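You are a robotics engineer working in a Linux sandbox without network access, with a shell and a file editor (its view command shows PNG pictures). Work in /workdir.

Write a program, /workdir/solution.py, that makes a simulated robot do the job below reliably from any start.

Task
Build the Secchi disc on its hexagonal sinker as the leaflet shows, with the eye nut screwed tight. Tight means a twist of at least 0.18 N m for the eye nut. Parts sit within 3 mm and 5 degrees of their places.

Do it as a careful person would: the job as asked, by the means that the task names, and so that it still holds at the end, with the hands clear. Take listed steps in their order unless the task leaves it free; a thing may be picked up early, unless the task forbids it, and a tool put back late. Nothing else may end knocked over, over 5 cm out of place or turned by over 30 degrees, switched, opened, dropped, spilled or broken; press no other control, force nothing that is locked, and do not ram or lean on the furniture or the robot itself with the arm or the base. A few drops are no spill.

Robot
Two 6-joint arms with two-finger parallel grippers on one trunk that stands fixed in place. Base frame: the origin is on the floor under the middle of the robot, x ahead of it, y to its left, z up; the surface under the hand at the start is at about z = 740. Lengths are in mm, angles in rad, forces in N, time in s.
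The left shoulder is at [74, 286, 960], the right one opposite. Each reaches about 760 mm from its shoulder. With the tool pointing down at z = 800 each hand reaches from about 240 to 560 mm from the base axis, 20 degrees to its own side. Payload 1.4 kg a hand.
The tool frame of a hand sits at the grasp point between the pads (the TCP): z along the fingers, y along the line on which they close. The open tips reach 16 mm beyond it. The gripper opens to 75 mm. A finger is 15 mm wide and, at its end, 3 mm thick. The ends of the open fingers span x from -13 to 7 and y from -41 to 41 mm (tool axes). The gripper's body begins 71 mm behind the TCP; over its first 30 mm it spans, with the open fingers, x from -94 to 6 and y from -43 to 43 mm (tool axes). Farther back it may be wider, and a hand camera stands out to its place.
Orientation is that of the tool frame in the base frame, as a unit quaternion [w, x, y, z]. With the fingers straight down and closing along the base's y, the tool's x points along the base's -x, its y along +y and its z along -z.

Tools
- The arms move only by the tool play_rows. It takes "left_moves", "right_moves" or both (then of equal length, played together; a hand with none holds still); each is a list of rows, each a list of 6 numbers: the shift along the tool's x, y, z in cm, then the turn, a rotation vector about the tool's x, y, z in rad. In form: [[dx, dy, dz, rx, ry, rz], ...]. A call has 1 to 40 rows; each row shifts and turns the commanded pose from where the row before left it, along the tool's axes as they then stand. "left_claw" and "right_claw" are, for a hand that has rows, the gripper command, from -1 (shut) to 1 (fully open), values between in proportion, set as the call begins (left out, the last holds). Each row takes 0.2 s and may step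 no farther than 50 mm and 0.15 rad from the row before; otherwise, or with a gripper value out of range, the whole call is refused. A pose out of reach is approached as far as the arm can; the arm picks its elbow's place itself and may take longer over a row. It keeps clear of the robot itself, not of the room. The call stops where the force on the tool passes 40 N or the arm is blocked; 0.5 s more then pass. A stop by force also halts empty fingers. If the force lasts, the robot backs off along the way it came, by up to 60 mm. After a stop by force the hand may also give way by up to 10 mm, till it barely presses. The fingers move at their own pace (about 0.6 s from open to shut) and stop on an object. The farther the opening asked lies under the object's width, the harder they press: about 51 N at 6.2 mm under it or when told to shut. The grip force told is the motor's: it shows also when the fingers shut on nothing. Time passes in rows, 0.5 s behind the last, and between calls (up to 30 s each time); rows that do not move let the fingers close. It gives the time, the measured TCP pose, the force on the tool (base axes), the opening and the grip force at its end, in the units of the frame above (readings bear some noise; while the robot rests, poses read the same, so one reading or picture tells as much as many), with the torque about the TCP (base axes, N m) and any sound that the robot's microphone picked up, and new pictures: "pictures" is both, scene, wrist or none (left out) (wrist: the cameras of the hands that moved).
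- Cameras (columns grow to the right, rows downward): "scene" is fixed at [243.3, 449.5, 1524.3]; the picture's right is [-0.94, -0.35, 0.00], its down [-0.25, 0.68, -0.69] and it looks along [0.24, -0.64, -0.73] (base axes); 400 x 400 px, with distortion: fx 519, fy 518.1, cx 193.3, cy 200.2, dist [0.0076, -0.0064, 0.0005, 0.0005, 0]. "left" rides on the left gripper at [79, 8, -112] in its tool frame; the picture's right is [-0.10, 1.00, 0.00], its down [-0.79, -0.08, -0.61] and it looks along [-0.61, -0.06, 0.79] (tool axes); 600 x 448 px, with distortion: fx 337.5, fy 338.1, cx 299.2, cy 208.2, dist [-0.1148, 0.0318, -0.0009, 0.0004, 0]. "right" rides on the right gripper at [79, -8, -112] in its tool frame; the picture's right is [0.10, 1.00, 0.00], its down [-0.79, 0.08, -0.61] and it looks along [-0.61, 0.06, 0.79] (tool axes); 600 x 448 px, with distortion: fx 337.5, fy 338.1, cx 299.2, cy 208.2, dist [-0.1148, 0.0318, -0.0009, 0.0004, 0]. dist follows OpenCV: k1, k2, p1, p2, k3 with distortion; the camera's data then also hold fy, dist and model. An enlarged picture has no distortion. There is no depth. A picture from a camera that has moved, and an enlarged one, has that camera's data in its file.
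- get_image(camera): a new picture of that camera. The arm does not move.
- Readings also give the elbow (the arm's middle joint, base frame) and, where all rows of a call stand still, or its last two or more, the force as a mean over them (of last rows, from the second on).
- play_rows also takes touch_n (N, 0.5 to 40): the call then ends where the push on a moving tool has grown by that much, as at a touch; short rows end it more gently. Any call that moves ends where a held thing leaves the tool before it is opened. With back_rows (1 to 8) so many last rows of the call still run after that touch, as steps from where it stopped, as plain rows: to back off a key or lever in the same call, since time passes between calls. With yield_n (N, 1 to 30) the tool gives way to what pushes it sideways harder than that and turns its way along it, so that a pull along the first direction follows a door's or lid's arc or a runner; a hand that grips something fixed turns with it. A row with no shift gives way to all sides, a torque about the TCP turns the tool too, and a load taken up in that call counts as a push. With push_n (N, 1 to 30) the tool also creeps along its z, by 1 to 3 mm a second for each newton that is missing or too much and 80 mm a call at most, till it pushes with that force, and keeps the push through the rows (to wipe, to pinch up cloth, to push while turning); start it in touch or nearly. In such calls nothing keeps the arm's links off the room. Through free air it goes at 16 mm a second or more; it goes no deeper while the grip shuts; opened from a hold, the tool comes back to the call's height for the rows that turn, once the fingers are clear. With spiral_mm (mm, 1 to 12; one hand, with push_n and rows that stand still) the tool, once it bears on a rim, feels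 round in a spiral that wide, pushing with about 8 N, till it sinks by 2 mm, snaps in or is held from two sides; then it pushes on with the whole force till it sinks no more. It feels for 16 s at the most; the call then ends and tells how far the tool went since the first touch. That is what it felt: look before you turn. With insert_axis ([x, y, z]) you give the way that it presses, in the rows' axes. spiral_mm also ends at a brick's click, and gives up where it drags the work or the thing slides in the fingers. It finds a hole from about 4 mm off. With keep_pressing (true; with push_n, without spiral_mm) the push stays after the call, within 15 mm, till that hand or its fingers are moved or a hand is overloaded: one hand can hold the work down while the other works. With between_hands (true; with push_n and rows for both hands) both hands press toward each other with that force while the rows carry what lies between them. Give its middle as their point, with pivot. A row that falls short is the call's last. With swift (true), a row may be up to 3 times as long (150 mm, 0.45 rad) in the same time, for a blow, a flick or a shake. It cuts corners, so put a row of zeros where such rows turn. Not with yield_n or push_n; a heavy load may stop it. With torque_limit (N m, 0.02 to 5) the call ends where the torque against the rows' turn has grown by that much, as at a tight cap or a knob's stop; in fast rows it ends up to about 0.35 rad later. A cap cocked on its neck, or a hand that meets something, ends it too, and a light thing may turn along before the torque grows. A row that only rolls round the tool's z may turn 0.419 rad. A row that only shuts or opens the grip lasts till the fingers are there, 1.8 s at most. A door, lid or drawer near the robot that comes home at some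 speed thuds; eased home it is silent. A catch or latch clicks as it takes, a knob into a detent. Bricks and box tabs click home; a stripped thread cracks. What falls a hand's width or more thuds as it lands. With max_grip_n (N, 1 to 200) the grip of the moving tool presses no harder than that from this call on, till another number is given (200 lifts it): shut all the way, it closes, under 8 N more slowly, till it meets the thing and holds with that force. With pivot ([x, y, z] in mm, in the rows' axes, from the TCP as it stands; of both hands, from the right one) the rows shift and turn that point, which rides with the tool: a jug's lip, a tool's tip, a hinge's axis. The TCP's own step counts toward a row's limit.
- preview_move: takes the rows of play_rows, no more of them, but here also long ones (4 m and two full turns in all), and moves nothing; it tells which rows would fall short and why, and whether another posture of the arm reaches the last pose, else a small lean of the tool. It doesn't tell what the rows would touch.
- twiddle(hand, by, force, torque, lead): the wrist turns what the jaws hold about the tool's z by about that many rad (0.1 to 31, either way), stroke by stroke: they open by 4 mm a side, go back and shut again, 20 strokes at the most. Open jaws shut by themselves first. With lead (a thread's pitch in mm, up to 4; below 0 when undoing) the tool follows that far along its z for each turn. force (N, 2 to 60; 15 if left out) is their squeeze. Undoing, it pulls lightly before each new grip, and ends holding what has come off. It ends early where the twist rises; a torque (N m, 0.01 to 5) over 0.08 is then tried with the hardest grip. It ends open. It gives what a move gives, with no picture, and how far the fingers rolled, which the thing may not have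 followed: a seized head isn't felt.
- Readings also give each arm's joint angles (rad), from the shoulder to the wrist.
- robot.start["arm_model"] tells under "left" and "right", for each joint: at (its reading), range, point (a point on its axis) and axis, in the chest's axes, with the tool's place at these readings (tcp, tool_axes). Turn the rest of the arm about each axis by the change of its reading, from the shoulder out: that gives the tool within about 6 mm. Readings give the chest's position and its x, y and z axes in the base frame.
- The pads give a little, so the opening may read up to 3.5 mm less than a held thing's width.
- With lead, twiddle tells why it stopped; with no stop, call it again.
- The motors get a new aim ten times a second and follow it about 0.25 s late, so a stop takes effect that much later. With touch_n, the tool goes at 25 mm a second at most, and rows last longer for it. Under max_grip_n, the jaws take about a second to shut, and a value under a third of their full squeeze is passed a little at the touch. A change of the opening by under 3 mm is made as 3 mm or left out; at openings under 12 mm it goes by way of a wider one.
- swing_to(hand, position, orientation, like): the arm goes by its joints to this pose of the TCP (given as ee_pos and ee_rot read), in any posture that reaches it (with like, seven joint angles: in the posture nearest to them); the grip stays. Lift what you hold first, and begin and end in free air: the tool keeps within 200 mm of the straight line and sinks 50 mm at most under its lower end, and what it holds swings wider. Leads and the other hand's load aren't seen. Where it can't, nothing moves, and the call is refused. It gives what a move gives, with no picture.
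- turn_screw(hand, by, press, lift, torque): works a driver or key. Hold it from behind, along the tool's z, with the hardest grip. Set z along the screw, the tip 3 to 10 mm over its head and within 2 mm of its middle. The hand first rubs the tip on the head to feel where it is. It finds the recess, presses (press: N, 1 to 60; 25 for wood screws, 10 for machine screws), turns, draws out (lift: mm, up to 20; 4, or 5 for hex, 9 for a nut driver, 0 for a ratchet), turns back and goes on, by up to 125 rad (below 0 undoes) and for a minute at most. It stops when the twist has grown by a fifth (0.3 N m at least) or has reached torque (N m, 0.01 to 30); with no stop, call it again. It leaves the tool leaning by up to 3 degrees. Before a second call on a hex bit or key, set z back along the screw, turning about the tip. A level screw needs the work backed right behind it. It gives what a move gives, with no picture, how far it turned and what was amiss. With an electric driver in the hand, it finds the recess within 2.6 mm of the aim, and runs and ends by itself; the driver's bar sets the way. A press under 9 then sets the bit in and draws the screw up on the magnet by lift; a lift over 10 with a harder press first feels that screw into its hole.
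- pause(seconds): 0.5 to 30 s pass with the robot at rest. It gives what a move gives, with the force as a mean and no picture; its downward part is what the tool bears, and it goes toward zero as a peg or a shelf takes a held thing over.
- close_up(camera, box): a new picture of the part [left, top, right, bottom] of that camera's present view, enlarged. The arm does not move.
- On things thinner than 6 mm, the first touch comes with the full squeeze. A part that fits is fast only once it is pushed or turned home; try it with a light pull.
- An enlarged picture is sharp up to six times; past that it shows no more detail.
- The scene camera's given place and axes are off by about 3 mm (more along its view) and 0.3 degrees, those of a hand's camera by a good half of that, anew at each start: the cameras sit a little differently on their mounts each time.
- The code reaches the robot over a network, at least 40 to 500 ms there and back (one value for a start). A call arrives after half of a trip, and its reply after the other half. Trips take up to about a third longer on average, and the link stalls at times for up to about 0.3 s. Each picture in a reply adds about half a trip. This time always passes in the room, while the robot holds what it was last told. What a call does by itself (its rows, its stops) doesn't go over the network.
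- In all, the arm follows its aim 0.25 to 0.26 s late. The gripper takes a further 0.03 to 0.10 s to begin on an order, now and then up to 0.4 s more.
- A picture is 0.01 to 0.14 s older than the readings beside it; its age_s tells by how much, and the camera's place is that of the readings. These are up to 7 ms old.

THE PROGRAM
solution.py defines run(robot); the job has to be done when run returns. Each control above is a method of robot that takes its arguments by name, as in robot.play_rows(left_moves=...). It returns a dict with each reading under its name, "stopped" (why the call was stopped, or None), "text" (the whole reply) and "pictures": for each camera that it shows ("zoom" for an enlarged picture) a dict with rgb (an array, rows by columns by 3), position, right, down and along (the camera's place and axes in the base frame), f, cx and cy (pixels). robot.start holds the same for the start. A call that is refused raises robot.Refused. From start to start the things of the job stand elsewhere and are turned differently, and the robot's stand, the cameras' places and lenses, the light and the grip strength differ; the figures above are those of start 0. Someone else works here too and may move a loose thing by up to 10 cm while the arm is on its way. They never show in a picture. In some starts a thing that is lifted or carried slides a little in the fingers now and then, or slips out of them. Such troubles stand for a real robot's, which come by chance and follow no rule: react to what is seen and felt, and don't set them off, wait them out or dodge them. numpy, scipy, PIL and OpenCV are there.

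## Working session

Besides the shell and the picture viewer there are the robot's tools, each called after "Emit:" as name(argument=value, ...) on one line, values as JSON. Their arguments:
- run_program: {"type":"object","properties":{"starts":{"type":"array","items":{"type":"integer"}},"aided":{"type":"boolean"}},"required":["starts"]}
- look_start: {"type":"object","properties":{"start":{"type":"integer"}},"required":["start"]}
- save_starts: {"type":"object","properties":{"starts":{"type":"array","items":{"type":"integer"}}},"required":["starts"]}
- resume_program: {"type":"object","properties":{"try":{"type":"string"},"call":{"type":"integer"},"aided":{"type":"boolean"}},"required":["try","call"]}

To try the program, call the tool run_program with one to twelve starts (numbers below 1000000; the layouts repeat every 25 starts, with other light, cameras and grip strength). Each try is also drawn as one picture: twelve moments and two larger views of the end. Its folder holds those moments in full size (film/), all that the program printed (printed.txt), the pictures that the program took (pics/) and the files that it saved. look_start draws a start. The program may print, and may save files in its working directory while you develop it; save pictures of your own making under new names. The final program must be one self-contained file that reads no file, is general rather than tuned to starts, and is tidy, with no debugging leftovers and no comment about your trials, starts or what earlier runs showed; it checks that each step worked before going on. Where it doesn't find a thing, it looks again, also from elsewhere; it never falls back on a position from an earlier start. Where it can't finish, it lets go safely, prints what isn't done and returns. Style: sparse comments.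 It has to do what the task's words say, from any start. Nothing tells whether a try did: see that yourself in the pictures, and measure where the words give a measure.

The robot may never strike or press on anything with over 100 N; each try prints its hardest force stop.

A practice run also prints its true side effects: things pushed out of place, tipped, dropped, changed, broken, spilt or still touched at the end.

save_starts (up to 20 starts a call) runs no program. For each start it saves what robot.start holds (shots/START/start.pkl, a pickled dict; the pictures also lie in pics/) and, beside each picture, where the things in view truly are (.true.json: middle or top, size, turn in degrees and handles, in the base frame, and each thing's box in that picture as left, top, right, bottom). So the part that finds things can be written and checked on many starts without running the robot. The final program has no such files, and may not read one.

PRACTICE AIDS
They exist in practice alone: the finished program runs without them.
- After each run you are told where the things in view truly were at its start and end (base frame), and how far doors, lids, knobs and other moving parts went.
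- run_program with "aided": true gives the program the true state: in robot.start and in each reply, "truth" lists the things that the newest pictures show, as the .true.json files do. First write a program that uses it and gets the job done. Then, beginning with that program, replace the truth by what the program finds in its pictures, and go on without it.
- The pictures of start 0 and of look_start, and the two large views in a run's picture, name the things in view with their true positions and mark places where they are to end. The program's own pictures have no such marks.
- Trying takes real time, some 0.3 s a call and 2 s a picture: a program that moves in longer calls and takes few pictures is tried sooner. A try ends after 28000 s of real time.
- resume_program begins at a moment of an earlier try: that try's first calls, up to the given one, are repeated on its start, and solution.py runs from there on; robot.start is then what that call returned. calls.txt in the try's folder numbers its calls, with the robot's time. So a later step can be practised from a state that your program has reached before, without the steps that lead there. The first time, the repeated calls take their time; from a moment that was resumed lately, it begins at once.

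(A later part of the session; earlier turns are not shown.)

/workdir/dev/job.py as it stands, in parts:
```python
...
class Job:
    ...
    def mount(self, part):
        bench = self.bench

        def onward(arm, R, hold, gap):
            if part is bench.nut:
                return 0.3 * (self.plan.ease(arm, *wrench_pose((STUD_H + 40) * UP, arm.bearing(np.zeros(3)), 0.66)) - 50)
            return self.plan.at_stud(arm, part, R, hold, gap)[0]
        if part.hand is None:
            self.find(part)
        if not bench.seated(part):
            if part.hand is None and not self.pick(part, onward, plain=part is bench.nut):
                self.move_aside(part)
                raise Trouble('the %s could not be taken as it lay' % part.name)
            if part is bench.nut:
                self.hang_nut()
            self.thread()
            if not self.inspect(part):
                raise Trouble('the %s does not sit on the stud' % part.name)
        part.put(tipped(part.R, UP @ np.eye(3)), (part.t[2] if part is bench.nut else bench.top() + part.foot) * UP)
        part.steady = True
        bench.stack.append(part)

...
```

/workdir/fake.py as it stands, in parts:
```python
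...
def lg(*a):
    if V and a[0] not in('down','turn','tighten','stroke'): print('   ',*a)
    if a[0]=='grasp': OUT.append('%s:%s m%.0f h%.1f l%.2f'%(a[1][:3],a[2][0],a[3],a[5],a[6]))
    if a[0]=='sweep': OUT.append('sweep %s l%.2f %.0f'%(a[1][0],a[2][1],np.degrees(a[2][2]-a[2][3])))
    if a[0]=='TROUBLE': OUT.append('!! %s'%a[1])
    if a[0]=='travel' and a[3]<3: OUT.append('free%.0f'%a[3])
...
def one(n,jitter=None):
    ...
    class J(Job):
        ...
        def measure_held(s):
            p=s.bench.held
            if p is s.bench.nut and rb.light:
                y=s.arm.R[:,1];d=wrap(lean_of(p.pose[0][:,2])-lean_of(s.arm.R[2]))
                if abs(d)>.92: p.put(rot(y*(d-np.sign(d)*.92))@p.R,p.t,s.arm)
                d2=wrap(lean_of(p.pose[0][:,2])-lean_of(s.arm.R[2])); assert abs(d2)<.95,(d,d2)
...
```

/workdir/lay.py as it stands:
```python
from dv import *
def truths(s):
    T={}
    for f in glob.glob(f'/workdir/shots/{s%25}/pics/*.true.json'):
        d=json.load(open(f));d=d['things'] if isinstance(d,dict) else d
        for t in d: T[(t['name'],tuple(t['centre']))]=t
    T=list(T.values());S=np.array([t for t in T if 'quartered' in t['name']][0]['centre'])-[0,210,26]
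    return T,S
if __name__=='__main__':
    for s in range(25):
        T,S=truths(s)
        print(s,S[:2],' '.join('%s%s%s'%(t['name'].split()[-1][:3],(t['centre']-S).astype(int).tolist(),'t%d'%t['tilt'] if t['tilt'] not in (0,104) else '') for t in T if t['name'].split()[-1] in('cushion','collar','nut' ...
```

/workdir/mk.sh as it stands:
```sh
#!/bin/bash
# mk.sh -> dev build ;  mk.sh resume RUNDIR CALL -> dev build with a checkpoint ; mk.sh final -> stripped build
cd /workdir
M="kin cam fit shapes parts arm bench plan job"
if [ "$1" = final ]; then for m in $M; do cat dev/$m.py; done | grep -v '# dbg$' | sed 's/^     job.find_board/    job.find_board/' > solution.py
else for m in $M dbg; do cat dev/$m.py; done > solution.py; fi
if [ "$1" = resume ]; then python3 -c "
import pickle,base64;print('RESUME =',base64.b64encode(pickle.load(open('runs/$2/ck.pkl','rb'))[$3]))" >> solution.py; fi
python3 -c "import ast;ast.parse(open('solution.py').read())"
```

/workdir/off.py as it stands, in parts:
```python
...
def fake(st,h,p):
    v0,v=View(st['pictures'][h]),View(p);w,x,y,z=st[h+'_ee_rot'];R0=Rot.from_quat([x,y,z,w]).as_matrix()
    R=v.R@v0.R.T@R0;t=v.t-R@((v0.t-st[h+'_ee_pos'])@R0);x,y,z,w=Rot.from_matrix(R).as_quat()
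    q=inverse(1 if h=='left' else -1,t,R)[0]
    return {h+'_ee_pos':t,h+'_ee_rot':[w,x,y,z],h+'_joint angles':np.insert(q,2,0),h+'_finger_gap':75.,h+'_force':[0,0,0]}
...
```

```bash
cd /workdir; sed -i 's/rot(y\*(d-np.sign(d)\*.92))/rot(-y*(d-np.sign(d)*.92))/' fake.py; sed -i 's/tipped(part.R, UP @ np.eye(3))/tipped(part.R, UP)/' dev/job.py
python3 - <<'E'
s=open('/workdir/fake.py').read()
s=s.replace("    if a[0]=='grasp': OUT.append('%s:%s m%.0f h%.1f l%.2f'%(a[1][:3],a[2][0],a[3],a[5],a[6]))","    if a[0]=='grasp': lg.g='%s:%s m%.0f h%.1f l%.2f'%(a[1][:3],a[2][0],a[3],a[5],a[6])\n    if a[0]=='gap': OUT.append(lg.g)\n    if a[0]=='hang': OUT.append('u%.0f/%.0f'%tuple(a[1]))")
open('/workdir/fake.py','w').write(s)
E
(python3 fake.py 0 1 2 3 4 5 6 7 8 9 10 11 12 > /tmp/a.txt 2>&1 &  python3 fake.py 13 14 15 16 17 18 19 20 21 22 23 24 > /tmp/b.txt 2>&1; wait); cat /tmp/a.txt /tmp/b.txt | sed 's/ l0.50//g; s/ h-\?0.[0-3]//g' | cut -c1-500
```

```text
0 [ 492. -120.] True 7s cus:r m42 | cus:r m42 | dis:r m39 l0.75 | cus:r m42 | col:r m42 | eye:r m40 h-0.8 | u-24/29 | u38/91 | sweep r l0.45 134
1 [492. -20.] True 7s cus:r m42 | eye:r m32 h0.4 | dis:l m40 l0.63 | cus:r m42 | col:r m42 | eye:r m42 | u81/29 | u38/-15 | sweep r l0.45 134
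2 [492. -70.] True 7s cus:r m42 | cus:r m42 | dis:l m39 l0.75 | cus:r m42 | col:r m42 | eye:r m37 h1.1 l0.75 | !! the eye nut could not be taken as it lay | eye:r m42 | u-24/29 | u38/91 | sweep r l0.45 134
3 [492.  30.] True 7s cus:l m42 | eye:r m35 h0.8 | dis:l m41 | cus:l m42 | col:r m41 l0.63 | eye:r m42 | u81/29 | u38/-15 | sweep r l0.75 134
4 [492. -20.] True 6s cus:r m42 | dis:l m40 l0.63 | cus:r m42 | col:r m39 h1.0 l0.82 | eye:r m36 h-0.9 | !! the eye nut could not be taken as it lay | eye:r m42 | u81/29 | u38/-15 | sweep r l0.45 134
5 [542.  30.] True 7s cus:l m36 h-0.9 l0.63 | cus:l m42 | dis:l m40 l0.63 | cus:l m41 l0.63 | col:r m36 h-1.3 l0.43 | eye:r m36 h-0.4 l0.75 | u96/43 | u38/-15 | sweep l l0.85 134
6 [ 542. -120.] True 7s cus:r m42 | col:r m41 l0.83 | eye:l m22 h-0.5 l0.63 | dis:r m36 l0.75 | cus:r m42 | col:r m42 | eye:r m37 h-1.6 | u-24/29 | u38/91 | sweep r l0.45 134
7 [492. -20.] True 8s cus:r m42 | col:r m39 h0.5 l0.63 | dis:l m40 l0.63 | cus:r m35 l0.81 | col:r m42 | eye:r m39 h1.1 | u-24/29 | u38/91 | sweep r l0.45 134
8 [ 492. -120.] True 6s cus:r m40 h0.9 | dis:r m39 l0.75 | cus:r m38 h-0.8 | col:r m42 | eye:r m32 h-0.6 | u-24/29 | u38/91 | sweep r l0.45 134
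9 [542.  30.] True 7s cus:r m40 l0.75 | col:l m38 h-1.0 | dis:l m40 l0.63 | cus:r m37 h-1.1 l0.48 | col:l m41 l0.63 | eye:r m36 h1.1 | u-24/29 | u38/91 | sweep l l0.85 134
10 [492. -70.] True 8s cus:r m42 | col:r m42 | dis:l m39 l0.75 | cus:r m42 | col:r m42 | eye:r m41 h0.5 | u-24/29 | u38/91 | sweep r l0.45 134
11 [492.  30.] True 8s cus:l m42 | cus:r m42 | dis:l m41 | cus:r m41 l0.63 | col:r m38 h-1.1 l0.39 | eye:r m26 h0.4 | !! the eye nut could not be taken as it lay | eye:r m42 | u81/29 | u38/-15 | sweep r l0.75 134
12 [492.  80.] True 7s cus:r m36 h-1.2 l0.48 | eye:l m41 h0.4 | dis:l m41 | cus:l m40 l0.75 | col:l m42 | eye:l m42 | u81/29 | u38/-15 | sweep l l0.45 134
13 [ 492. -120.] True 7s cus:r m42 | col:l m41 | dis:r m39 l0.75 | cus:r m42 | col:r m42 | eye:r m41 h-0.5 | u-24/29 | u38/91 | sweep r l0.45 134
14 [492. -20.] True 5s cus:r m42 | dis:l m40 l0.63 | cus:r m42 | col:r m42 | eye:r m42 | u-24/29 | u38/91 | sweep r l0.45 134
15 [492. -70.] True 7s cus:r m42 | cus:l m42 | dis:l m39 l0.75 | cus:r m42 | col:r m42 | eye:r m38 h1.3 | !! the eye nut could not be taken as it lay | eye:r m42 | u81/29 | u38/-15 | sweep r l0.45 134
16 [492. -20.] True 8s cus:r m42 | cus:r m42 | eye:r m42 | dis:l m40 l0.63 | cus:r m42 | col:r m42 | eye:r m42 | u81/29 | u38/-15 | sweep r l0.45 134
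17 [492. -70.] True 6s cus:r m40 h0.6 | dis:l m39 l0.75 | cus:r m40 h-0.4 l0.75 | col:r m40 h-0.7 | eye:r m40 h0.6 | u81/29 | u38/-15 | sweep r l0.45 134
18 [542. -70.] True 9s cus:r m42 | cus:r m41 l0.72 | col:r m41 | dis:l m36 l0.75 | cus:r m42 | col:r m42 | eye:r m42 | !! the eye nut could not be taken as it lay | eye:r m42 | u81/29 | u38/-15 | sweep r l0.65 134
19 [492.  30.] True 6s cus:r m41 l0.63 | dis:l m41 | cus:r m41 l0.63 | col:r m37 h-1.1 l0.36 | eye:r m38 h1.3 | !! the eye nut could not be taken as it lay | eye:r m42 | u81/29 | u38/-15 | sweep r l0.75 134
20 [542.  30.] True 6s cus:r m40 l0.75 | dis:l m40 l0.63 | cus:r m39 h0.5 l0.75 | col:l m36 h0.4 l0.84 | eye:r m38 | u81/29 | u38/-15 | sweep l l0.85 134
21 [492. -70.] True 8s cus:r m42 | col:l m42 | eye:r m42 | dis:l m39 l0.75 | cus:r m40 l0.84 | col:r m42 | eye:r m41 l0.35 | u73/20 | u38/-15 | sweep r l0.45 134
22 [492.  80.] True 7s cus:l m41 h-0.5 | cus:l m42 | dis:l m41 | cus:l m42 | col:r m40 l0.75 | eye:l m33 h0.4 | u81/29 | u38/-15 | sweep l l0.45 134
23 [592. -20.] True 5s cus:r m40 l0.75 | eye:r m41 h0.5 | dis:l m32 l0.75 | cus:r m40 l0.75 | col:r m40 l0.75 | eye:r m34 | u81/29 | u38/-15 | sweep r l0.85 93
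24 [492. -20.] True 6s cus:r m42 | eye:r m41 h0.5 | dis:l m40 l0.63 | cus:r m39 h1.0 | col:r m42 | eye:r m42 | u81/29 | u38/-15 | sweep r l0.45 134
```

```bash
cd /workdir; ./mk.sh
```

```text
(no output)
```

Emit:
run_program(starts=[124,125], aided=true)

```text
start 124: the program ran to its end; ended at 983 s after 744 calls; force stops 0; side effects: none; picture: runs/018_start124/film.png
truly, at the start (base frame, mm): rubber cushion middle [430.0, -91.0, 752.0], turned -152.0 degrees; rubber cushion middle [481.0, -258.0, 744.0], turned 60.0 degrees; quartered disc middle [492.0, 190.0, 774.0], turned -90.0 degrees; brass collar middle [436.0, -149.0, 752.0], turned -121.0 degrees; eye nut middle [502.0, -149.0, 757.0], turned 135.0 degrees; hexagonal sinker middle [492.0, -20.0, 791.0], turned -90.0 degrees; green work board middle [492.0, 30.0, 757.0], turned -90.0 degrees; secchi disc leaflet middle [692.0, -25.0, 883.0], turned -90.0 degrees
truly, at the end (base frame, mm): rubber cushion middle [491.0, -20.0, 810.0], turned 140.0 degrees; quartered disc middle [492.0, -20.0, 796.0], turned -92.0 degrees; brass collar middle [491.0, -20.0, 818.0], turned -110.0 degrees; eye nut middle [492.0, -20.0, 848.0], turned 81.0 degrees
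 ] [ 2.12 -1.36  4.94]
[677] cal right 0 0.05 [ 0.03  0.01 -0.02] [ 0.18  0.26 -0.32] [1.82 1.93 0.59] 0.56 268
[677] cal right 1 0.05 [ 0.03  0.01 -0.02] [ 0.18  0.26 -0.32] [1.82 1.93 0.59] 0.56 268
[677] cal right 1 1.0 [ 0.03  0.01 -0.02] [ 0.18  0.3  -0.32] [30.05 30.05  0.59] 0.57 268
[680] stroke 8 7.3 -0.04 ERR [-0.   0.   6.4] yaw 100.0 tilt 0
[681] turn 1.34 0.09 7.3 [-7.4 -5.1  0.2] [ 0.12  0.15 -2.42]
[682] turn 0.94 0.09 7.3 [ 2.8  1.3 -0.1] [ 0.43  0.03 -1.75]
[683] turn 0.54 0.06 7.3 [0.7 0.4 0.6] [ 0.79 -0.31 -1.99]
[684] turn 0.14 0.06 7.3 [-3.8 -4.3  0.6] [ 0.42 -0.49 -2.32]
[685] turn -0.26 0.08 7.3 [-7.8 -8.1 -2.4] [ 0.66 -0.6  -2.53]
[686] turn -0.6 0.06 7.3 [-3.1 -6.1 -0.7] [ 0.85 -0.91 -2.82]
[696] stroke 9 7.6 0.0 ERR [-0.   0.   6.4] yaw -80.0 tilt 0
[697] turn 1.34 0.12 7.6 [12.4  3.8  0. ] [-0.16  1.76 -2.67]
[698] turn 0.94 0.06 7.6 [6.8 1.6 0.5] [ 0.95  1.12 -3.37]
[699] turn 0.54 0.1 7.6 [ 3.5  1.  -0.3] [ 1.39  0.07 -3.65]
[700] turn 0.14 0.07 7.6 [-3.  -4.1 -1.8] [ 1.94 -0.41 -3.98]
[701] turn -0.26 0.04 7.6 [-3.5 -4.4 -2.6] [ 2.08 -1.23 -4.07]
[702] turn -0.6 0.11 7.6 [9.6 6.5 0.5] [ 1.99 -1.19 -3.45]
[707] stroke 10 7.3 -0.02 ERR [-0.   0.   7.4] yaw 101.0 tilt 0
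[708] turn 1.34 0.08 7.3 [5.  0.5 0.6] [-0.28  1.28  0.27]
[709] turn 0.94 0.12 7.3 [9.6 4.1 0.7] [0.3  0.54 0.71]
[710] turn 0.54 0.1 7.3 [3.2 0.3 1.3] [ 0.77  0.19 -0.3 ]
[711] turn 0.14 0.04 7.3 [-6.2 -6.3 -0.8] [ 0.89 -0.29 -0.3 ]
[712] turn -0.26 0.05 7.3 [-3.3 -5.7 -0.3] [ 1.55 -1.   -0.43]
[713] turn -0.6 0.02 7.3 [9.5 7.4 0.8] [ 1.96 -1.38 -0.18]
[720] stroke 11 7.3 0.01 ERR [-0.   0.   7.4] yaw -80.0 tilt 0
[721] turn 1.34 0.07 7.3 [4.1 0.7 1.5] [-0.49 -0.51  2.03]
[722] turn 0.94 0.09 7.3 [ 0.3 -2.1  2.6] [-0.37  0.16  1.73]
[723] turn 0.54 0.07 7.3 [2.2 1.1 0.3] [-0.04  0.22  1.94]
[724] turn 0.14 0.11 7.3 [ 0.3 -0.7  1. ] [-0.32 -0.27  1.64]
[725] turn -0.26 0.07 7.3 [-7.5 -8.2 -1. ] [ 0.02 -0.29  1.32]
[726] turn -0.6 0.07 7.3 [-4.  -5.4  0.1] [-0.07 -0.48  1.09]
[729] cal right 0 0.05 [0.03 0.02 0.  ] [-0.11 -0.01 -0.55] [1.82 1.93 0.59] 0.57 267
[729] cal right 1 0.05 [ 0.04  0.03 -0.  ] [-0.13 -0.   -0.56] [1.82 1.93 0.59] 0.56 267
[729] cal right 1 1.0 [0.04 0.02 0.01] [-0.11 -0.04 -0.53] [30.05 30.05  0.59] 0.57 266
[737] stroke 12 8.0 0.08 ERR [-0.   0.   8.4] yaw 102.0 tilt 0
[738] turn 1.34 0.31 8.4 [ 3.9  0.8 -0.2] [-0.51  2.27 -1.13]
[740] tighten 1.32 0.56 7.3 [4.1 0.5 0.1]
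[743] travel right [-245.38 -410.46  234.09] 23.9 1
[744] END True

start 125: the program ran to its end; ended at 1231 s after 870 calls; force stops 0; side effects: none; picture: runs/018_start125/film.png
truly, at the start (base frame, mm): rubber cushion middle [433.0, -44.0, 752.0], turned -78.0 degrees; rubber cushion middle [453.0, -218.0, 752.0], turned 125.0 degrees; quartered disc middle [492.0, 90.0, 774.0], turned -90.0 degrees; brass collar middle [504.0, -369.0, 744.0], turned 47.0 degrees; eye nut middle [451.0, -282.0, 757.0], turned -130.0 degrees; hexagonal sinker middle [492.0, -120.0, 791.0], turned -90.0 degrees; green work board middle [492.0, -70.0, 757.0], turned -90.0 degrees; clipboard middle [550.0, 700.0, 859.0], turned -90.0 degrees; secchi disc leaflet middle [698.0, -117.0, 883.0], turned -91.0 degrees
truly, at the end (base frame, mm): rubber cushion middle [493.0, -156.0, 782.0], turned -87.0 degrees; rubber cushion middle [492.0, -156.0, 810.0], turned 122.0 degrees; quartered disc middle [493.0, -156.0, 796.0], turned -91.0 degrees; brass collar middle [493.0, -156.0, 818.0], turned 125.0 degrees; eye nut middle [493.0, -156.0, 848.0], turned -114.0 degrees; hexagonal sinker middle [493.0, -156.0, 791.0], turned -92.0 degrees
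 86.0 tilt 0
[807] turn 1.08 0.06 7.3 [ 5.   1.2 -0.3] [ 1.61 -0.44 -0.76]
[808] turn 0.68 0.12 7.3 [ 9.9  2.9 -0.3] [ 1.82  0.1  -0.62]
[809] turn 0.28 0.06 7.3 [ 4.2  0.4 -0.2] [ 2.59 -1.93 -0.99]
[810] turn -0.12 0.06 7.3 [-3.7 -1.5 -1.2] [ 2.55 -2.76 -0.97]
[811] turn -0.52 0.1 7.3 [ 1.1  0.5 -0.7] [ 2.16 -3.56 -0.83]
[812] turn -0.86 0.11 7.3 [-8.1 -4.1 -0.5] [ 2.06 -4.99 -1.43]
[815] cal right 0 0.05 [ 0.1   0.02 -0.09] [ 0.27 -0.51  0.68] [1.76 1.93 0.56] 0.7 250
[818] stroke 8 7.3 0.0 ERR [0.  0.  6.1] yaw -95.0 tilt 0
[819] turn 1.08 0.09 7.3 [8.3 1.4 1.7] [ 0.75 -0.89 -0.63]
[820] turn 0.68 0.07 7.3 [5.4 1.3 0.1] [ 0.76 -1.14 -0.58]
[821] turn 0.28 0.1 7.3 [-1.2 -0.7 -0.1] [ 0.54 -2.04 -0.69]
[822] turn -0.12 0.11 7.3 [-0.9 -1.   0.2] [ 0.7  -2.33 -0.56]
[823] turn -0.52 0.13 7.3 [5.1 0.6 0.2] [ 0.97 -1.97 -0.12]
[824] turn -0.86 0.09 7.3 [ 0.  -1.   0.1] [ 0.67 -2.28 -0.29]
[829] stroke 9 7.3 0.0 ERR [0.  1.  6.1] yaw 86.0 tilt 0
[830] turn 1.08 0.11 7.3 [6.1 0.8 0.4] [ 1.57 -0.72 -0.65]
[831] turn 0.68 0.04 7.3 [ 1.3 -0.4 -0.2] [ 2.67 -1.75 -1.07]
[832] turn 0.28 0.14 7.3 [2.2 0.1 0.9] [ 2.63 -1.92 -1.31]
[833] turn -0.12 0.08 7.3 [-1.4 -0.9 -0.1] [ 2.29 -3.12 -1.02]
[834] turn -0.52 0.11 7.3 [-6.3 -3.6 -0.1] [ 1.95 -3.58 -1.18]
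[835] turn -0.86 0.08 7.3 [8.1 2.2 0.1] [ 1.63 -4.1  -0.74]
[840] stroke 10 7.3 0.03 ERR [0.  0.  7.1] yaw -93.0 tilt 0
[841] turn 1.08 0.16 7.3 [-2.5 -1.   0.2] [ 0.79 -0.03  0.32]
[842] turn 0.68 0.09 7.3 [ 3.1  0.8 -0.1] [ 1.67 -0.96  0.66]
[843] turn 0.28 0.1 7.3 [ 0.3 -0.1  0.9] [ 2.02 -2.34  0.41]
[844] turn -0.12 0.08 7.3 [4.2 2.5 0. ] [ 2.76 -4.04  0.52]
[845] turn -0.52 0.11 7.3 [-1.2 -0.2 -0.4] [ 2.29 -4.31  0.68]
[846] turn -0.86 0.1 7.3 [-8.6 -4.4  0.1] [ 2.34 -4.29  0.15]
[851] stroke 11 7.5 0.0 ERR [0.  0.  7.1] yaw 85.0 tilt 0
[852] turn 1.08 0.09 7.5 [6.5 1.6 0.4] [ 1.47 -1.73  0.23]
[853] turn 0.68 0.08 7.5 [ 2.5  1.3 -0.4] [ 1.88 -2.16 -0.21]
[854] turn 0.28 0.1 7.5 [ 1.7  1.1 -0.4] [ 2.32 -3.14 -0.07]
[855] turn -0.12 0.15 7.5 [ 2.8  0.3 -0.2] [ 1.48 -2.75  0.04]
[856] turn -0.52 0.09 7.5 [ 3.9  1.7 -0.3] [ 2.01 -5.21  0.41]
[857] turn -0.86 0.04 7.5 [-7.3 -3.4 -0.5] [ 1.83 -5.61 -0.15]
[860] cal right 0 0.05 [ 0.09  0.03 -0.11] [-0.16 -0.38  0.6 ] [1.76 1.93 0.56] 0.74 249
[863] stroke 12 7.8 0.01 ERR [0.  0.  8.1] yaw -94.0 tilt 0
[864] turn 1.08 0.34 11.4 [3.  0.6 0.1] [ 0.86 -1.65 -0.28]
[866] tighten 1.06 0.6 7.3 [ 3.9  0.4 -0.4]
[869] travel right [-247.46 -276.28  234.  ] 29.1 1
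[870] END True
```

```bash
cd /workdir; grep -v -E '\] (down|turn|cal|travel)' runs/018_start125/printed.txt | cut -c1-190 | head -120
```

```text
[0] mount right [-0.09 -0.89  0.76] 0.92
[1] mount left [-0.13  0.67  2.09] 0.86
[6] spot cushion [-42.2  -94.86   0.  ] (0.88, array([-38.95, -99.48,   3.76]), array([-0.01,  0.  ,  1.  ]))
[7] spot cushion [-61.97  79.07   0.  ] (0.98, array([-59.47,  76.44,   4.53]), array([-0.01,  0.01,  1.  ]))
[8] spot collar [   8.74 -240.71   -8.  ] (0.94, array([  12.54, -251.93,   -3.92]), array([ 0.03, -0.01,  1.  ]))
[9] spot eye nut [ -38.25 -156.13    0.  ] (0.72, array([ -45.21, -158.04,    8.33]), array([-0.74,  0.63, -0.24]))
[17] STEP [] board [492.0, -70.0, 757.0] -90.0 cpu 7
[17] grasp cushion right 40.1 [-63.57  74.22  18.62] -0.05 0.51 48.0
[21] measure cushion 1.0 96 [-59.66  75.85   4.16] [-0.  0.  1.] 0.0 ERR [ 57.3 769.8   0.2] yaw -78.0 tilt 0
[21] grasp cushion right 41.9 [-63.7   73.58  18.26] -0.06 0.5 48.0
[25] measure cushion 1.0 95 [-59.56  76.03   3.86] [-0.  0.  1.] 0.0 ERR [ 57.4 770.   -0.1] yaw -78.0 tilt 0
[29] measure cushion 1.0 95 [-59.48  76.42   3.84] [-0. -0.  1.] 0.0 ERR [ 57.5 770.4  -0.2] yaw -78.0 tilt 0
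[30] gap 30.9 17.4 [-0.48 -0.39  0.56] [-1.3 -0.8  0.1]
[32] held cushion 0.94 [ 3.46  0.45 13.87] [-0.49 -0.01 -0.87] 30.9 [-62.1   75.6   43.72] ERR [ 55.9 769.6   1.7] yaw -78.0 tilt 1
[36] held cushion 0.97 [ 3.06  0.34 14.24] [-0.5  -0.   -0.87] 30.9 [ -0.89   1.23 107.5 ] ERR [ 56.1 770.2   1.5] yaw -86.0 tilt 1
[40] held cushion 0.98 [ 3.06  0.13 14.67] [-0.5  -0.   -0.87] 30.9 [ 0.3   0.77 95.94] ERR [ 56.3 769.8   0.9] yaw -86.0 tilt 1
[50] held cushion 0.95 [ 3.07 -0.46 14.2 ] [-0.49 -0.   -0.87] 30.9 [-0.21  0.45 94.9 ] ERR [ 56.8 770.5   1.9] yaw -86.0 tilt 1
[59] held cushion 0.97 [ 3.08  0.23 14.17] [-0.5  -0.   -0.87] 30.9 [-0.14  1.04 91.08] ERR [ 55.9 771.    1.1] yaw -86.0 tilt 1
[59] try (0, 0) [-0.12  1.04 87.08]
[64] held cushion 0.97 [ 2.98  0.43 14.24] [-0.5  -0.   -0.87] 30.9 [-1.44 -0.68 93.73] ERR [ 56.6 770.3   1.7] yaw -86.0 tilt 1
[71] held cushion 0.97 [ 2.82  0.56 14.33] [-0.5  -0.   -0.87] 30.9 [-1.44 -0.04 86.19] ERR [ 56.6 771.    1.2] yaw -86.0 tilt 1
[71] try (-1.8, 0) [-1.44 -0.01 82.19]
[80] held cushion 0.86 [ 3.5   0.51 13.72] [-0.5  -0.   -0.87] 30.9 [-2.13 -0.8  35.7 ] ERR [ 55.9 770.2   1.7] yaw -86.0 tilt 1
[86] measure cushion 0.96 96 [-0.26  0.36 34.43] [-0.02 -0.    1.  ] -8.5 ERR [ 57.7 770.4   0.4] yaw -86.0 tilt 0
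[86] STEP ['cushion'] board [550.0, 700.0, 859.0] -90.0 cpu 9
[86] grasp cushion right 40.1 [ -43.55 -100.22   17.86] -0.02 0.5 48.0
[90] measure cushion 1.0 95 [-39.18 -97.94   4.64] [-0.01  0.    1.  ] 0.0 ERR [-0.2  0.1  0.6] yaw 125.0 tilt 0
[90] grasp cushion right 42.0 [-43.79 -98.72  18.73] -0.02 0.51 48.0
[94] measure cushion 1.0 95 [-39.23 -97.93   4.41] [-0. -0.  1.] 0.0 ERR [-0.2  0.1  0.4] yaw 125.0 tilt 0
[100] measure cushion 0.97 95 [-38.67 -97.42   4.06] [-0.01 -0.    1.  ] 0.0 ERR [0.3 0.6 0.1] yaw 125.0 tilt 0
[101] gap 31.7 19.1 [-0.77 -1.29 -0.39] [0.3 0.6 0.1]
[103] held cushion 0.94 [ 1.42 -0.43 14.89] [-0.5  -0.01 -0.87] 31.7 [-40.47 -99.12  45.27] ERR [ 0.5 -0.1  0.3] yaw 125.0 tilt 0
[113] measure cushion 0.95 95 [-166.48 -103.94   -4.29] [-0.01  0.    1.  ] 5.4 ERR [-108.5  666.1  -38.3] yaw -86.0 tilt 0
[113] STEP ['cushion'] board [550.0, 700.0, 859.0] -90.0 cpu 10
[113] grasp disc right 37.1 [ -5.2  205.64  39.3 ] -0.03 0.75 42.0
[116] measure disc 0.76 133 [ -0.03 210.23  28.08] [0.   0.01 1.  ] 0.1 ERR [ 58.  770.2  -0.4] yaw -90.0 tilt 0
[116] grasp disc right 38.0 [ -5.21 205.92  38.91] -0.03 0.75 42.0
[120] measure disc 0.75 152 [  0.08 210.35  28.15] [0.   0.01 1.  ] 0.0 ERR [ 58.1 770.3  -0.4] yaw -90.0 tilt 0
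[126] measure disc 0.77 150 [  0.48 209.42  28.01] [0.   0.01 1.  ] -0.1 ERR [ 58.5 769.4  -0.5] yaw -90.0 tilt 0
[127] gap 27.3 50.8 [-0.14  0.88 -0.56] [-1.8 -2.1  0.7]
[129] held disc 0.78 [ 2.82  0.52 11.65] [-0.68  0.   -0.73] 27.3 [-11.82 199.65  46.81] ERR [ 58.  770.5   1.3] yaw -90.0 tilt 4
[133] held disc 0.77 [ 2.77  0.31 12.22] [-0.69  0.   -0.73] 27.3 [ -8.04  -2.07 103.7 ] ERR [ 57.8 770.9   2.2] yaw -90.0 tilt 3
[140] held disc 0.75 [ 2.22  0.92 11.5 ] [-0.69  0.   -0.73] 27.3 [ -0.32   0.3  105.04] ERR [ 57.7 771.3   1.5] yaw -90.0 tilt 0
[149] held disc 0.75 [ 2.4   0.34 11.75] [-0.69  0.   -0.73] 27.3 [  2.93   0.76 100.8 ] ERR [ 57.  770.8   1.3] yaw -90.0 tilt 1
[149] try (0, 0) [ 3.08  0.78 88.3 ]
[160] held disc 0.79 [ 2.64  0.69 11.79] [-0.69  0.   -0.73] 27.3 [ -2.08  -1.04 102.42] ERR [ 57.9 771.    1.9] yaw -90.0 tilt 0
[168] held disc 0.76 [ 2.51  0.4  11.51] [-0.69  0.   -0.72] 27.3 [  1.67  -0.14 101.11] ERR [ 56.7 770.9   1.6] yaw -90.0 tilt 1
[168] try (-1.8, 0) [ 1.84 -0.09 88.61]
[179] held disc 0.78 [ 2.16  0.83 11.69] [-0.69  0.   -0.72] 27.3 [  1.77   1.68 103.11] ERR [ 57.8 771.7   1.6] yaw -90.0 tilt 0
[187] held disc 0.78 [ 2.62  1.03 12.01] [-0.69  0.   -0.72] 27.3 [  3.47   1.76 100.53] ERR [ 57.5 771.8   1. ] yaw -90.0 tilt 1
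[187] try (1.8, 0) [ 3.57  1.76 88.03]
[198] held disc 0.78 [ 2.52  0.71 11.77] [-0.69  0.   -0.72] 27.3 [ -0.64   1.39 104.56] ERR [ 57.4 771.4   2.1] yaw -90.0 tilt 0
[207] held disc 0.78 [ 2.43  0.7  11.69] [-0.7   0.   -0.72] 27.3 [  2.31   2.4  100.74] ERR [ 57.3 771.4   1.2] yaw -90.0 tilt 1
[207] try (0, 1.7) [ 2.43  2.39 88.24]
[220] held disc 0.79 [ 2.66  0.58 11.51] [-0.7   0.   -0.72] 27.3 [  0.93  -1.47 103.56] ERR [ 56.9 771.5   2.1] yaw -90.0 tilt 0
[228] held disc 0.78 [ 2.33  0.73 11.3 ] [-0.7   0.   -0.72] 27.3 [  4.25  -0.85 101.11] ERR [ 57.3 771.2   1.6] yaw -90.0 tilt 1
[228] try (0, -1.7) [ 4.45 -0.81 88.61]
[241] held disc 0.81 [ 2.32  0.89 11.34] [-0.7   0.   -0.72] 27.3 [ -2.55  -2.15 102.91] ERR [ 57.4 771.9   1.4] yaw -90.0 tilt 0
[249] held disc 0.78 [ 2.73  0.62 11.68] [-0.7   0.   -0.72] 27.3 [  0.35  -1.56 100.99] ERR [ 57.4 771.5   1.5] yaw -90.0 tilt 1
[249] try (-3.5, 0) [ 0.53 -1.49 88.49]
[259] held disc 0.78 [ 2.37  1.29 11.57] [-0.7   0.   -0.71] 27.3 [  2.75   2.9  102.79] ERR [ 57.7 771.9   2.3] yaw -90.0 tilt 0
[267] held disc 0.8 [ 2.13  1.06 11.83] [-0.7   0.   -0.71] 27.3 [  5.62   2.9  100.96] ERR [ 57.6 770.9   1.5] yaw -90.0 tilt 1
[267] try (3.5, 0) [ 5.74  2.93 88.46]
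[277] held disc 0.82 [ 2.44  1.07 11.54] [-0.7  -0.   -0.71] 27.3 [ -0.46   3.21 103.27] ERR [ 57.5 771.2   1.8] yaw -90.0 tilt 1
[285] held disc 0.81 [ 2.24  0.94 12.19] [-0.7   0.   -0.71] 27.3 [  3.47   3.9  100.89] ERR [ 57.5 770.9   1.4] yaw -90.0 tilt 1
[285] try (2, 2.5) [ 3.62  3.9  88.39]
[296] held disc 0.83 [ 2.2   1.24 11.67] [-0.71  0.   -0.71] 27.3 [ -0.17  -3.49 103.25] ERR [ 56.8 771.5   1.8] yaw -90.0 tilt 0
[304] held disc 0.81 [ 2.56  0.82 11.82] [-0.71  0.   -0.71] 27.3 [  3.89  -2.59 100.85] ERR [ 56.9 771.4   1.4] yaw -90.0 tilt 1
[304] try (-2, -2.5) [ 4.08 -2.53 88.35]
[314] held disc 0.78 [ 2.2   0.77 11.69] [-0.71  0.   -0.71] 27.3 [  3.13  -0.74 102.37] ERR [ 58.1 771.3   1.9] yaw -90.0 tilt 0
[322] held disc 0.82 [ 2.22  0.77 11.65] [-0.71  0.   -0.71] 27.3 [  5.85  -0.13 100.97] ERR [ 56.9 770.9   1.5] yaw -90.0 tilt 1
[322] try (2, -2.5) [ 5.98 -0.09 88.47]
[333] held disc 0.81 [ 2.24  0.84 11.99] [-0.71 -0.   -0.71] 27.3 [ -3.03   1.12 103.07] ERR [ 58.  771.1   1.6] yaw -90.0 tilt 0
[341] held disc 0.77 [ 2.13  0.81 11.36] [-0.71  0.   -0.7 ] 27.3 [ -0.23   1.13 100.9 ] ERR [ 56.8 771.1   1.4] yaw -90.0 tilt 1
[341] try (-2, 2.5) [-0.07  1.14 88.4 ]
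[342] TROUBLE the disc does not find the stud
[365] measure disc 0.31 149 [-162.45   95.59    7.46] [-0.    0.01  1.  ] 1.4 ERR [ 73.6 778.6  -2. ] yaw -89.0 tilt 3
[365] STEP ['cushion'] board [550.0, 700.0, 859.0] -90.0 cpu 18
[371] spot disc [-133.55  167.47   -8.  ] (0.08, array([-155.97,  138.23,    5.15]), array([0.03, 0.01, 1.  ]))
[372] on stud disc 0.15 [-0.05 -0.07 49.76]
[374] gone cushion ERR [  0.5 -34.9  -0.3] yaw 130.0 tilt 0
[375] spot disc [-217.78   82.83   -8.  ] (0.62, array([-179.4 ,  124.69,    8.09]), array([-0.05,  0.07,  1.  ]))
[376] spot cushion [-169.15  -69.12   -8.  ] (0.98, array([-168.01,  -68.02,   -3.36]), array([-0.01, -0.02,  1.  ]))
[376] grasp disc right 40.0 [-182.93  122.03   20.07] 0.08 0.48 42.0
[380] measure disc 0.76 128 [-180.45  123.33    9.83] [-0.05  0.    1.  ] 1.5 ERR [ 55.7 806.3   0.3] yaw -89.0 tilt 3
[380] grasp disc right 41.4 [-183.91  119.77   21.6 ] 0.1 0.53 42.0
[384] measure disc 0.8 131 [-180.42  123.11   10.17] [-0.05  0.    1.  ] 1.4 ERR [-1.3  1.1  0.7] yaw -89.0 tilt 3
[390] measure disc 0.81 132 [-180.57  123.28   10.02] [-0.05  0.    1.  ] 1.4 ERR [-1.5  1.3  0.5] yaw -89.0 tilt 3
[391] gap 26.5 51.1 [ 0.3   0.33 -0.79] [-0.8 -1.4  1.3]
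[393] held disc 0.87 [ 1.38  0.74 12.17] [-0.46 -0.01 -0.89] 26.5 [-188.29  117.13   43.98] ERR [ 55.8 807.1   1.5] yaw -90.0 tilt 2
[398] held disc 0.84 [ 1.53  0.71 12.2 ] [-0.47 -0.01 -0.89] 26.5 [ -3.44  -3.95 113.44] ERR [ 55.5 807.    1.9] yaw -91.0 tilt 2
[412] held disc 0.85 [ 1.32  0.98 12.36] [-0.46 -0.   -0.89] 26.5 [  0.83   0.57 104.72] ERR [ 55.8 807.6   2.2] yaw -90.0 tilt 0
[415] held disc 0.81 [ 1.53  0.64 12.05] [-0.47 -0.   -0.88] 26.5 [  0.15  -0.13 103.49] ERR [ 55.2 806.9   2. ] yaw -90.0 tilt 0
[420] held disc 0.82 [ 1.35  0.68 12.08] [-0.47 -0.   -0.89] 26.5 [-0.73  0.37 95.01] ERR [ 55.3 806.4   1.5] yaw -90.0 tilt 1
[420] try (0, 0) [-0.8   0.41 82.51]
[429] held disc 0.84 [ 1.19  0.47 11.9 ] [-0.46 -0.01 -0.89] 26.5 [-0.01 -0.15 51.99] ERR [ 56.  805.8   1.5] yaw -90.0 tilt 0
[435] measure disc 0.85 174 [-0.09  0.2  52.52] [-0.01  0.    1.  ] 0.0 ERR [ 55.9 806.2   2. ] yaw -90.0 tilt 0
[435] STEP ['cushion', 'disc'] board [550.0, 700.0, 859.0] -90.0 cpu 23
[435] grasp cushion right 39.9 [-172.45  -69.86   10.68] 0.09 0.52 48.0
[439] measure cushion 0.99 96 [-168.56  -68.43   -4.04] [-0.01 -0.    1.  ] -0.0 ERR [-111.6  737.6  -38. ] yaw -86.0 tilt 0
[439] grasp cushion right 41.8 [-172.99  -70.01   10.04] 0.09 0.51 48.0
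[444] measure cushion 0.98 96 [-168.5   -68.51   -4.26] [-0.01 -0.    1.  ] -0.0 ERR [-111.5  737.5  -38.3] yaw -86.0 tilt 0
[448] measure cushion 0.99 96 [-168.57  -68.32   -4.36] [-0.01 -0.    1.  ] -0.0 ERR [-111.6  737.7  -38.4] yaw -86.0 tilt 0
[449] gap 30.9 18.0 [ 1.09 -0.28  0.01] [0.2 0.4 0.5]
[451] held cushion 0.91 [ 4.3   0.41 13.39] [-0.5  -0.   -0.87] 30.9 [-170.28  -69.08   39.43] ERR [-113.3  736.9    5.4] yaw -86.0 tilt 0
[455] held cushion 0.99 [ 5.01  0.01 11.99] [-0.51 -0.   -0.86] 30.9 [  0.79  -2.23 111.98] ERR [ 53.8 804.8   2. ] yaw 127.0 tilt 1
[460] held cushion 0.99 [ 5.51  0.3  11.63] [-0.51 -0.01 -0.86] 30.9 [-0.61  0.13 94.83] ERR [-3.6 -0.9  1.8] yaw 127.0 tilt 1
[468] held cushion 0.98 [ 5.17  0.99 11.44] [-0.51 -0.01 -0.86] 30.9 [ 0.4   1.11 92.25] ERR [-3.6  0.1  1.3] yaw 128.0 tilt 1
[468] try (0, 0) [ 0.38  1.11 88.25]
[473] held cushion 0.96 [ 5.3   0.05 11.82] [-0.51 -0.01 -0.86] 30.9 [-1.23 -0.89 95.29] ERR [ 53.8 804.1   2.3] yaw 128.0 tilt 1
[482] held cushion 0.98 [ 5.2   0.42 11.59] [-0.52 -0.01 -0.86] 30.9 [-1.61  0.05 91.24] ERR [ 53.4 806.    1.2] yaw 127.0 tilt 1
[482] try (-1.8, 0) [-1.6   0.02 87.24]
[497] held cushion 0.98 [ 5.35  0.28 11.75] [-0.52 -0.01 -0.86] 30.9 [ 0.28 -0.03 93.29] ERR [ 53.3 805.    1.3] yaw 128.0 tilt 1
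[504] held cushion 0.99 [ 5.23  0.35 11.74] [-0.52 -0.01 -0.86] 30.9 [ 1.59  0.26 94.83] ERR [ 53.6 804.3   1.8] yaw 128.0 tilt 1
[512] held cushion 1.0 [ 5.18  0.51 11.6 ] [-0.52 -0.01 -0.86] 30.9 [ 2.79  1.25 92.38] ERR [ 52.8 805.2   1.4] yaw 127.0 tilt 2
[512] try (1.8, 0) [ 2.82  1.26 88.38]
[518] held cushion 0.99 [ 5.53  0.01 11.48] [-0.52 -0.01 -0.85] 30.9 [-0.71  0.3  94.48] ERR [ 53.3 804.3   1.5] yaw 127.0 tilt 1
[521] held cushion 0.98 [ 5.54  0.15 11.16] [-0.52 -0.01 -0.86] 30.9 [-1.18  1.19 94.56] ERR [ 52.8 804.2   1.6] yaw 127.0 tilt 1
[529] held cushion 0.99 [ 5.49  0.7  11.76] [-0.52 -0.01 -0.85] 30.9 [ 0.27  1.99 92.16] ERR [ 53.3 805.    1.2] yaw 127.0 tilt 1
[529] try (0, 1.7) [ 0.27  1.99 88.16]
```

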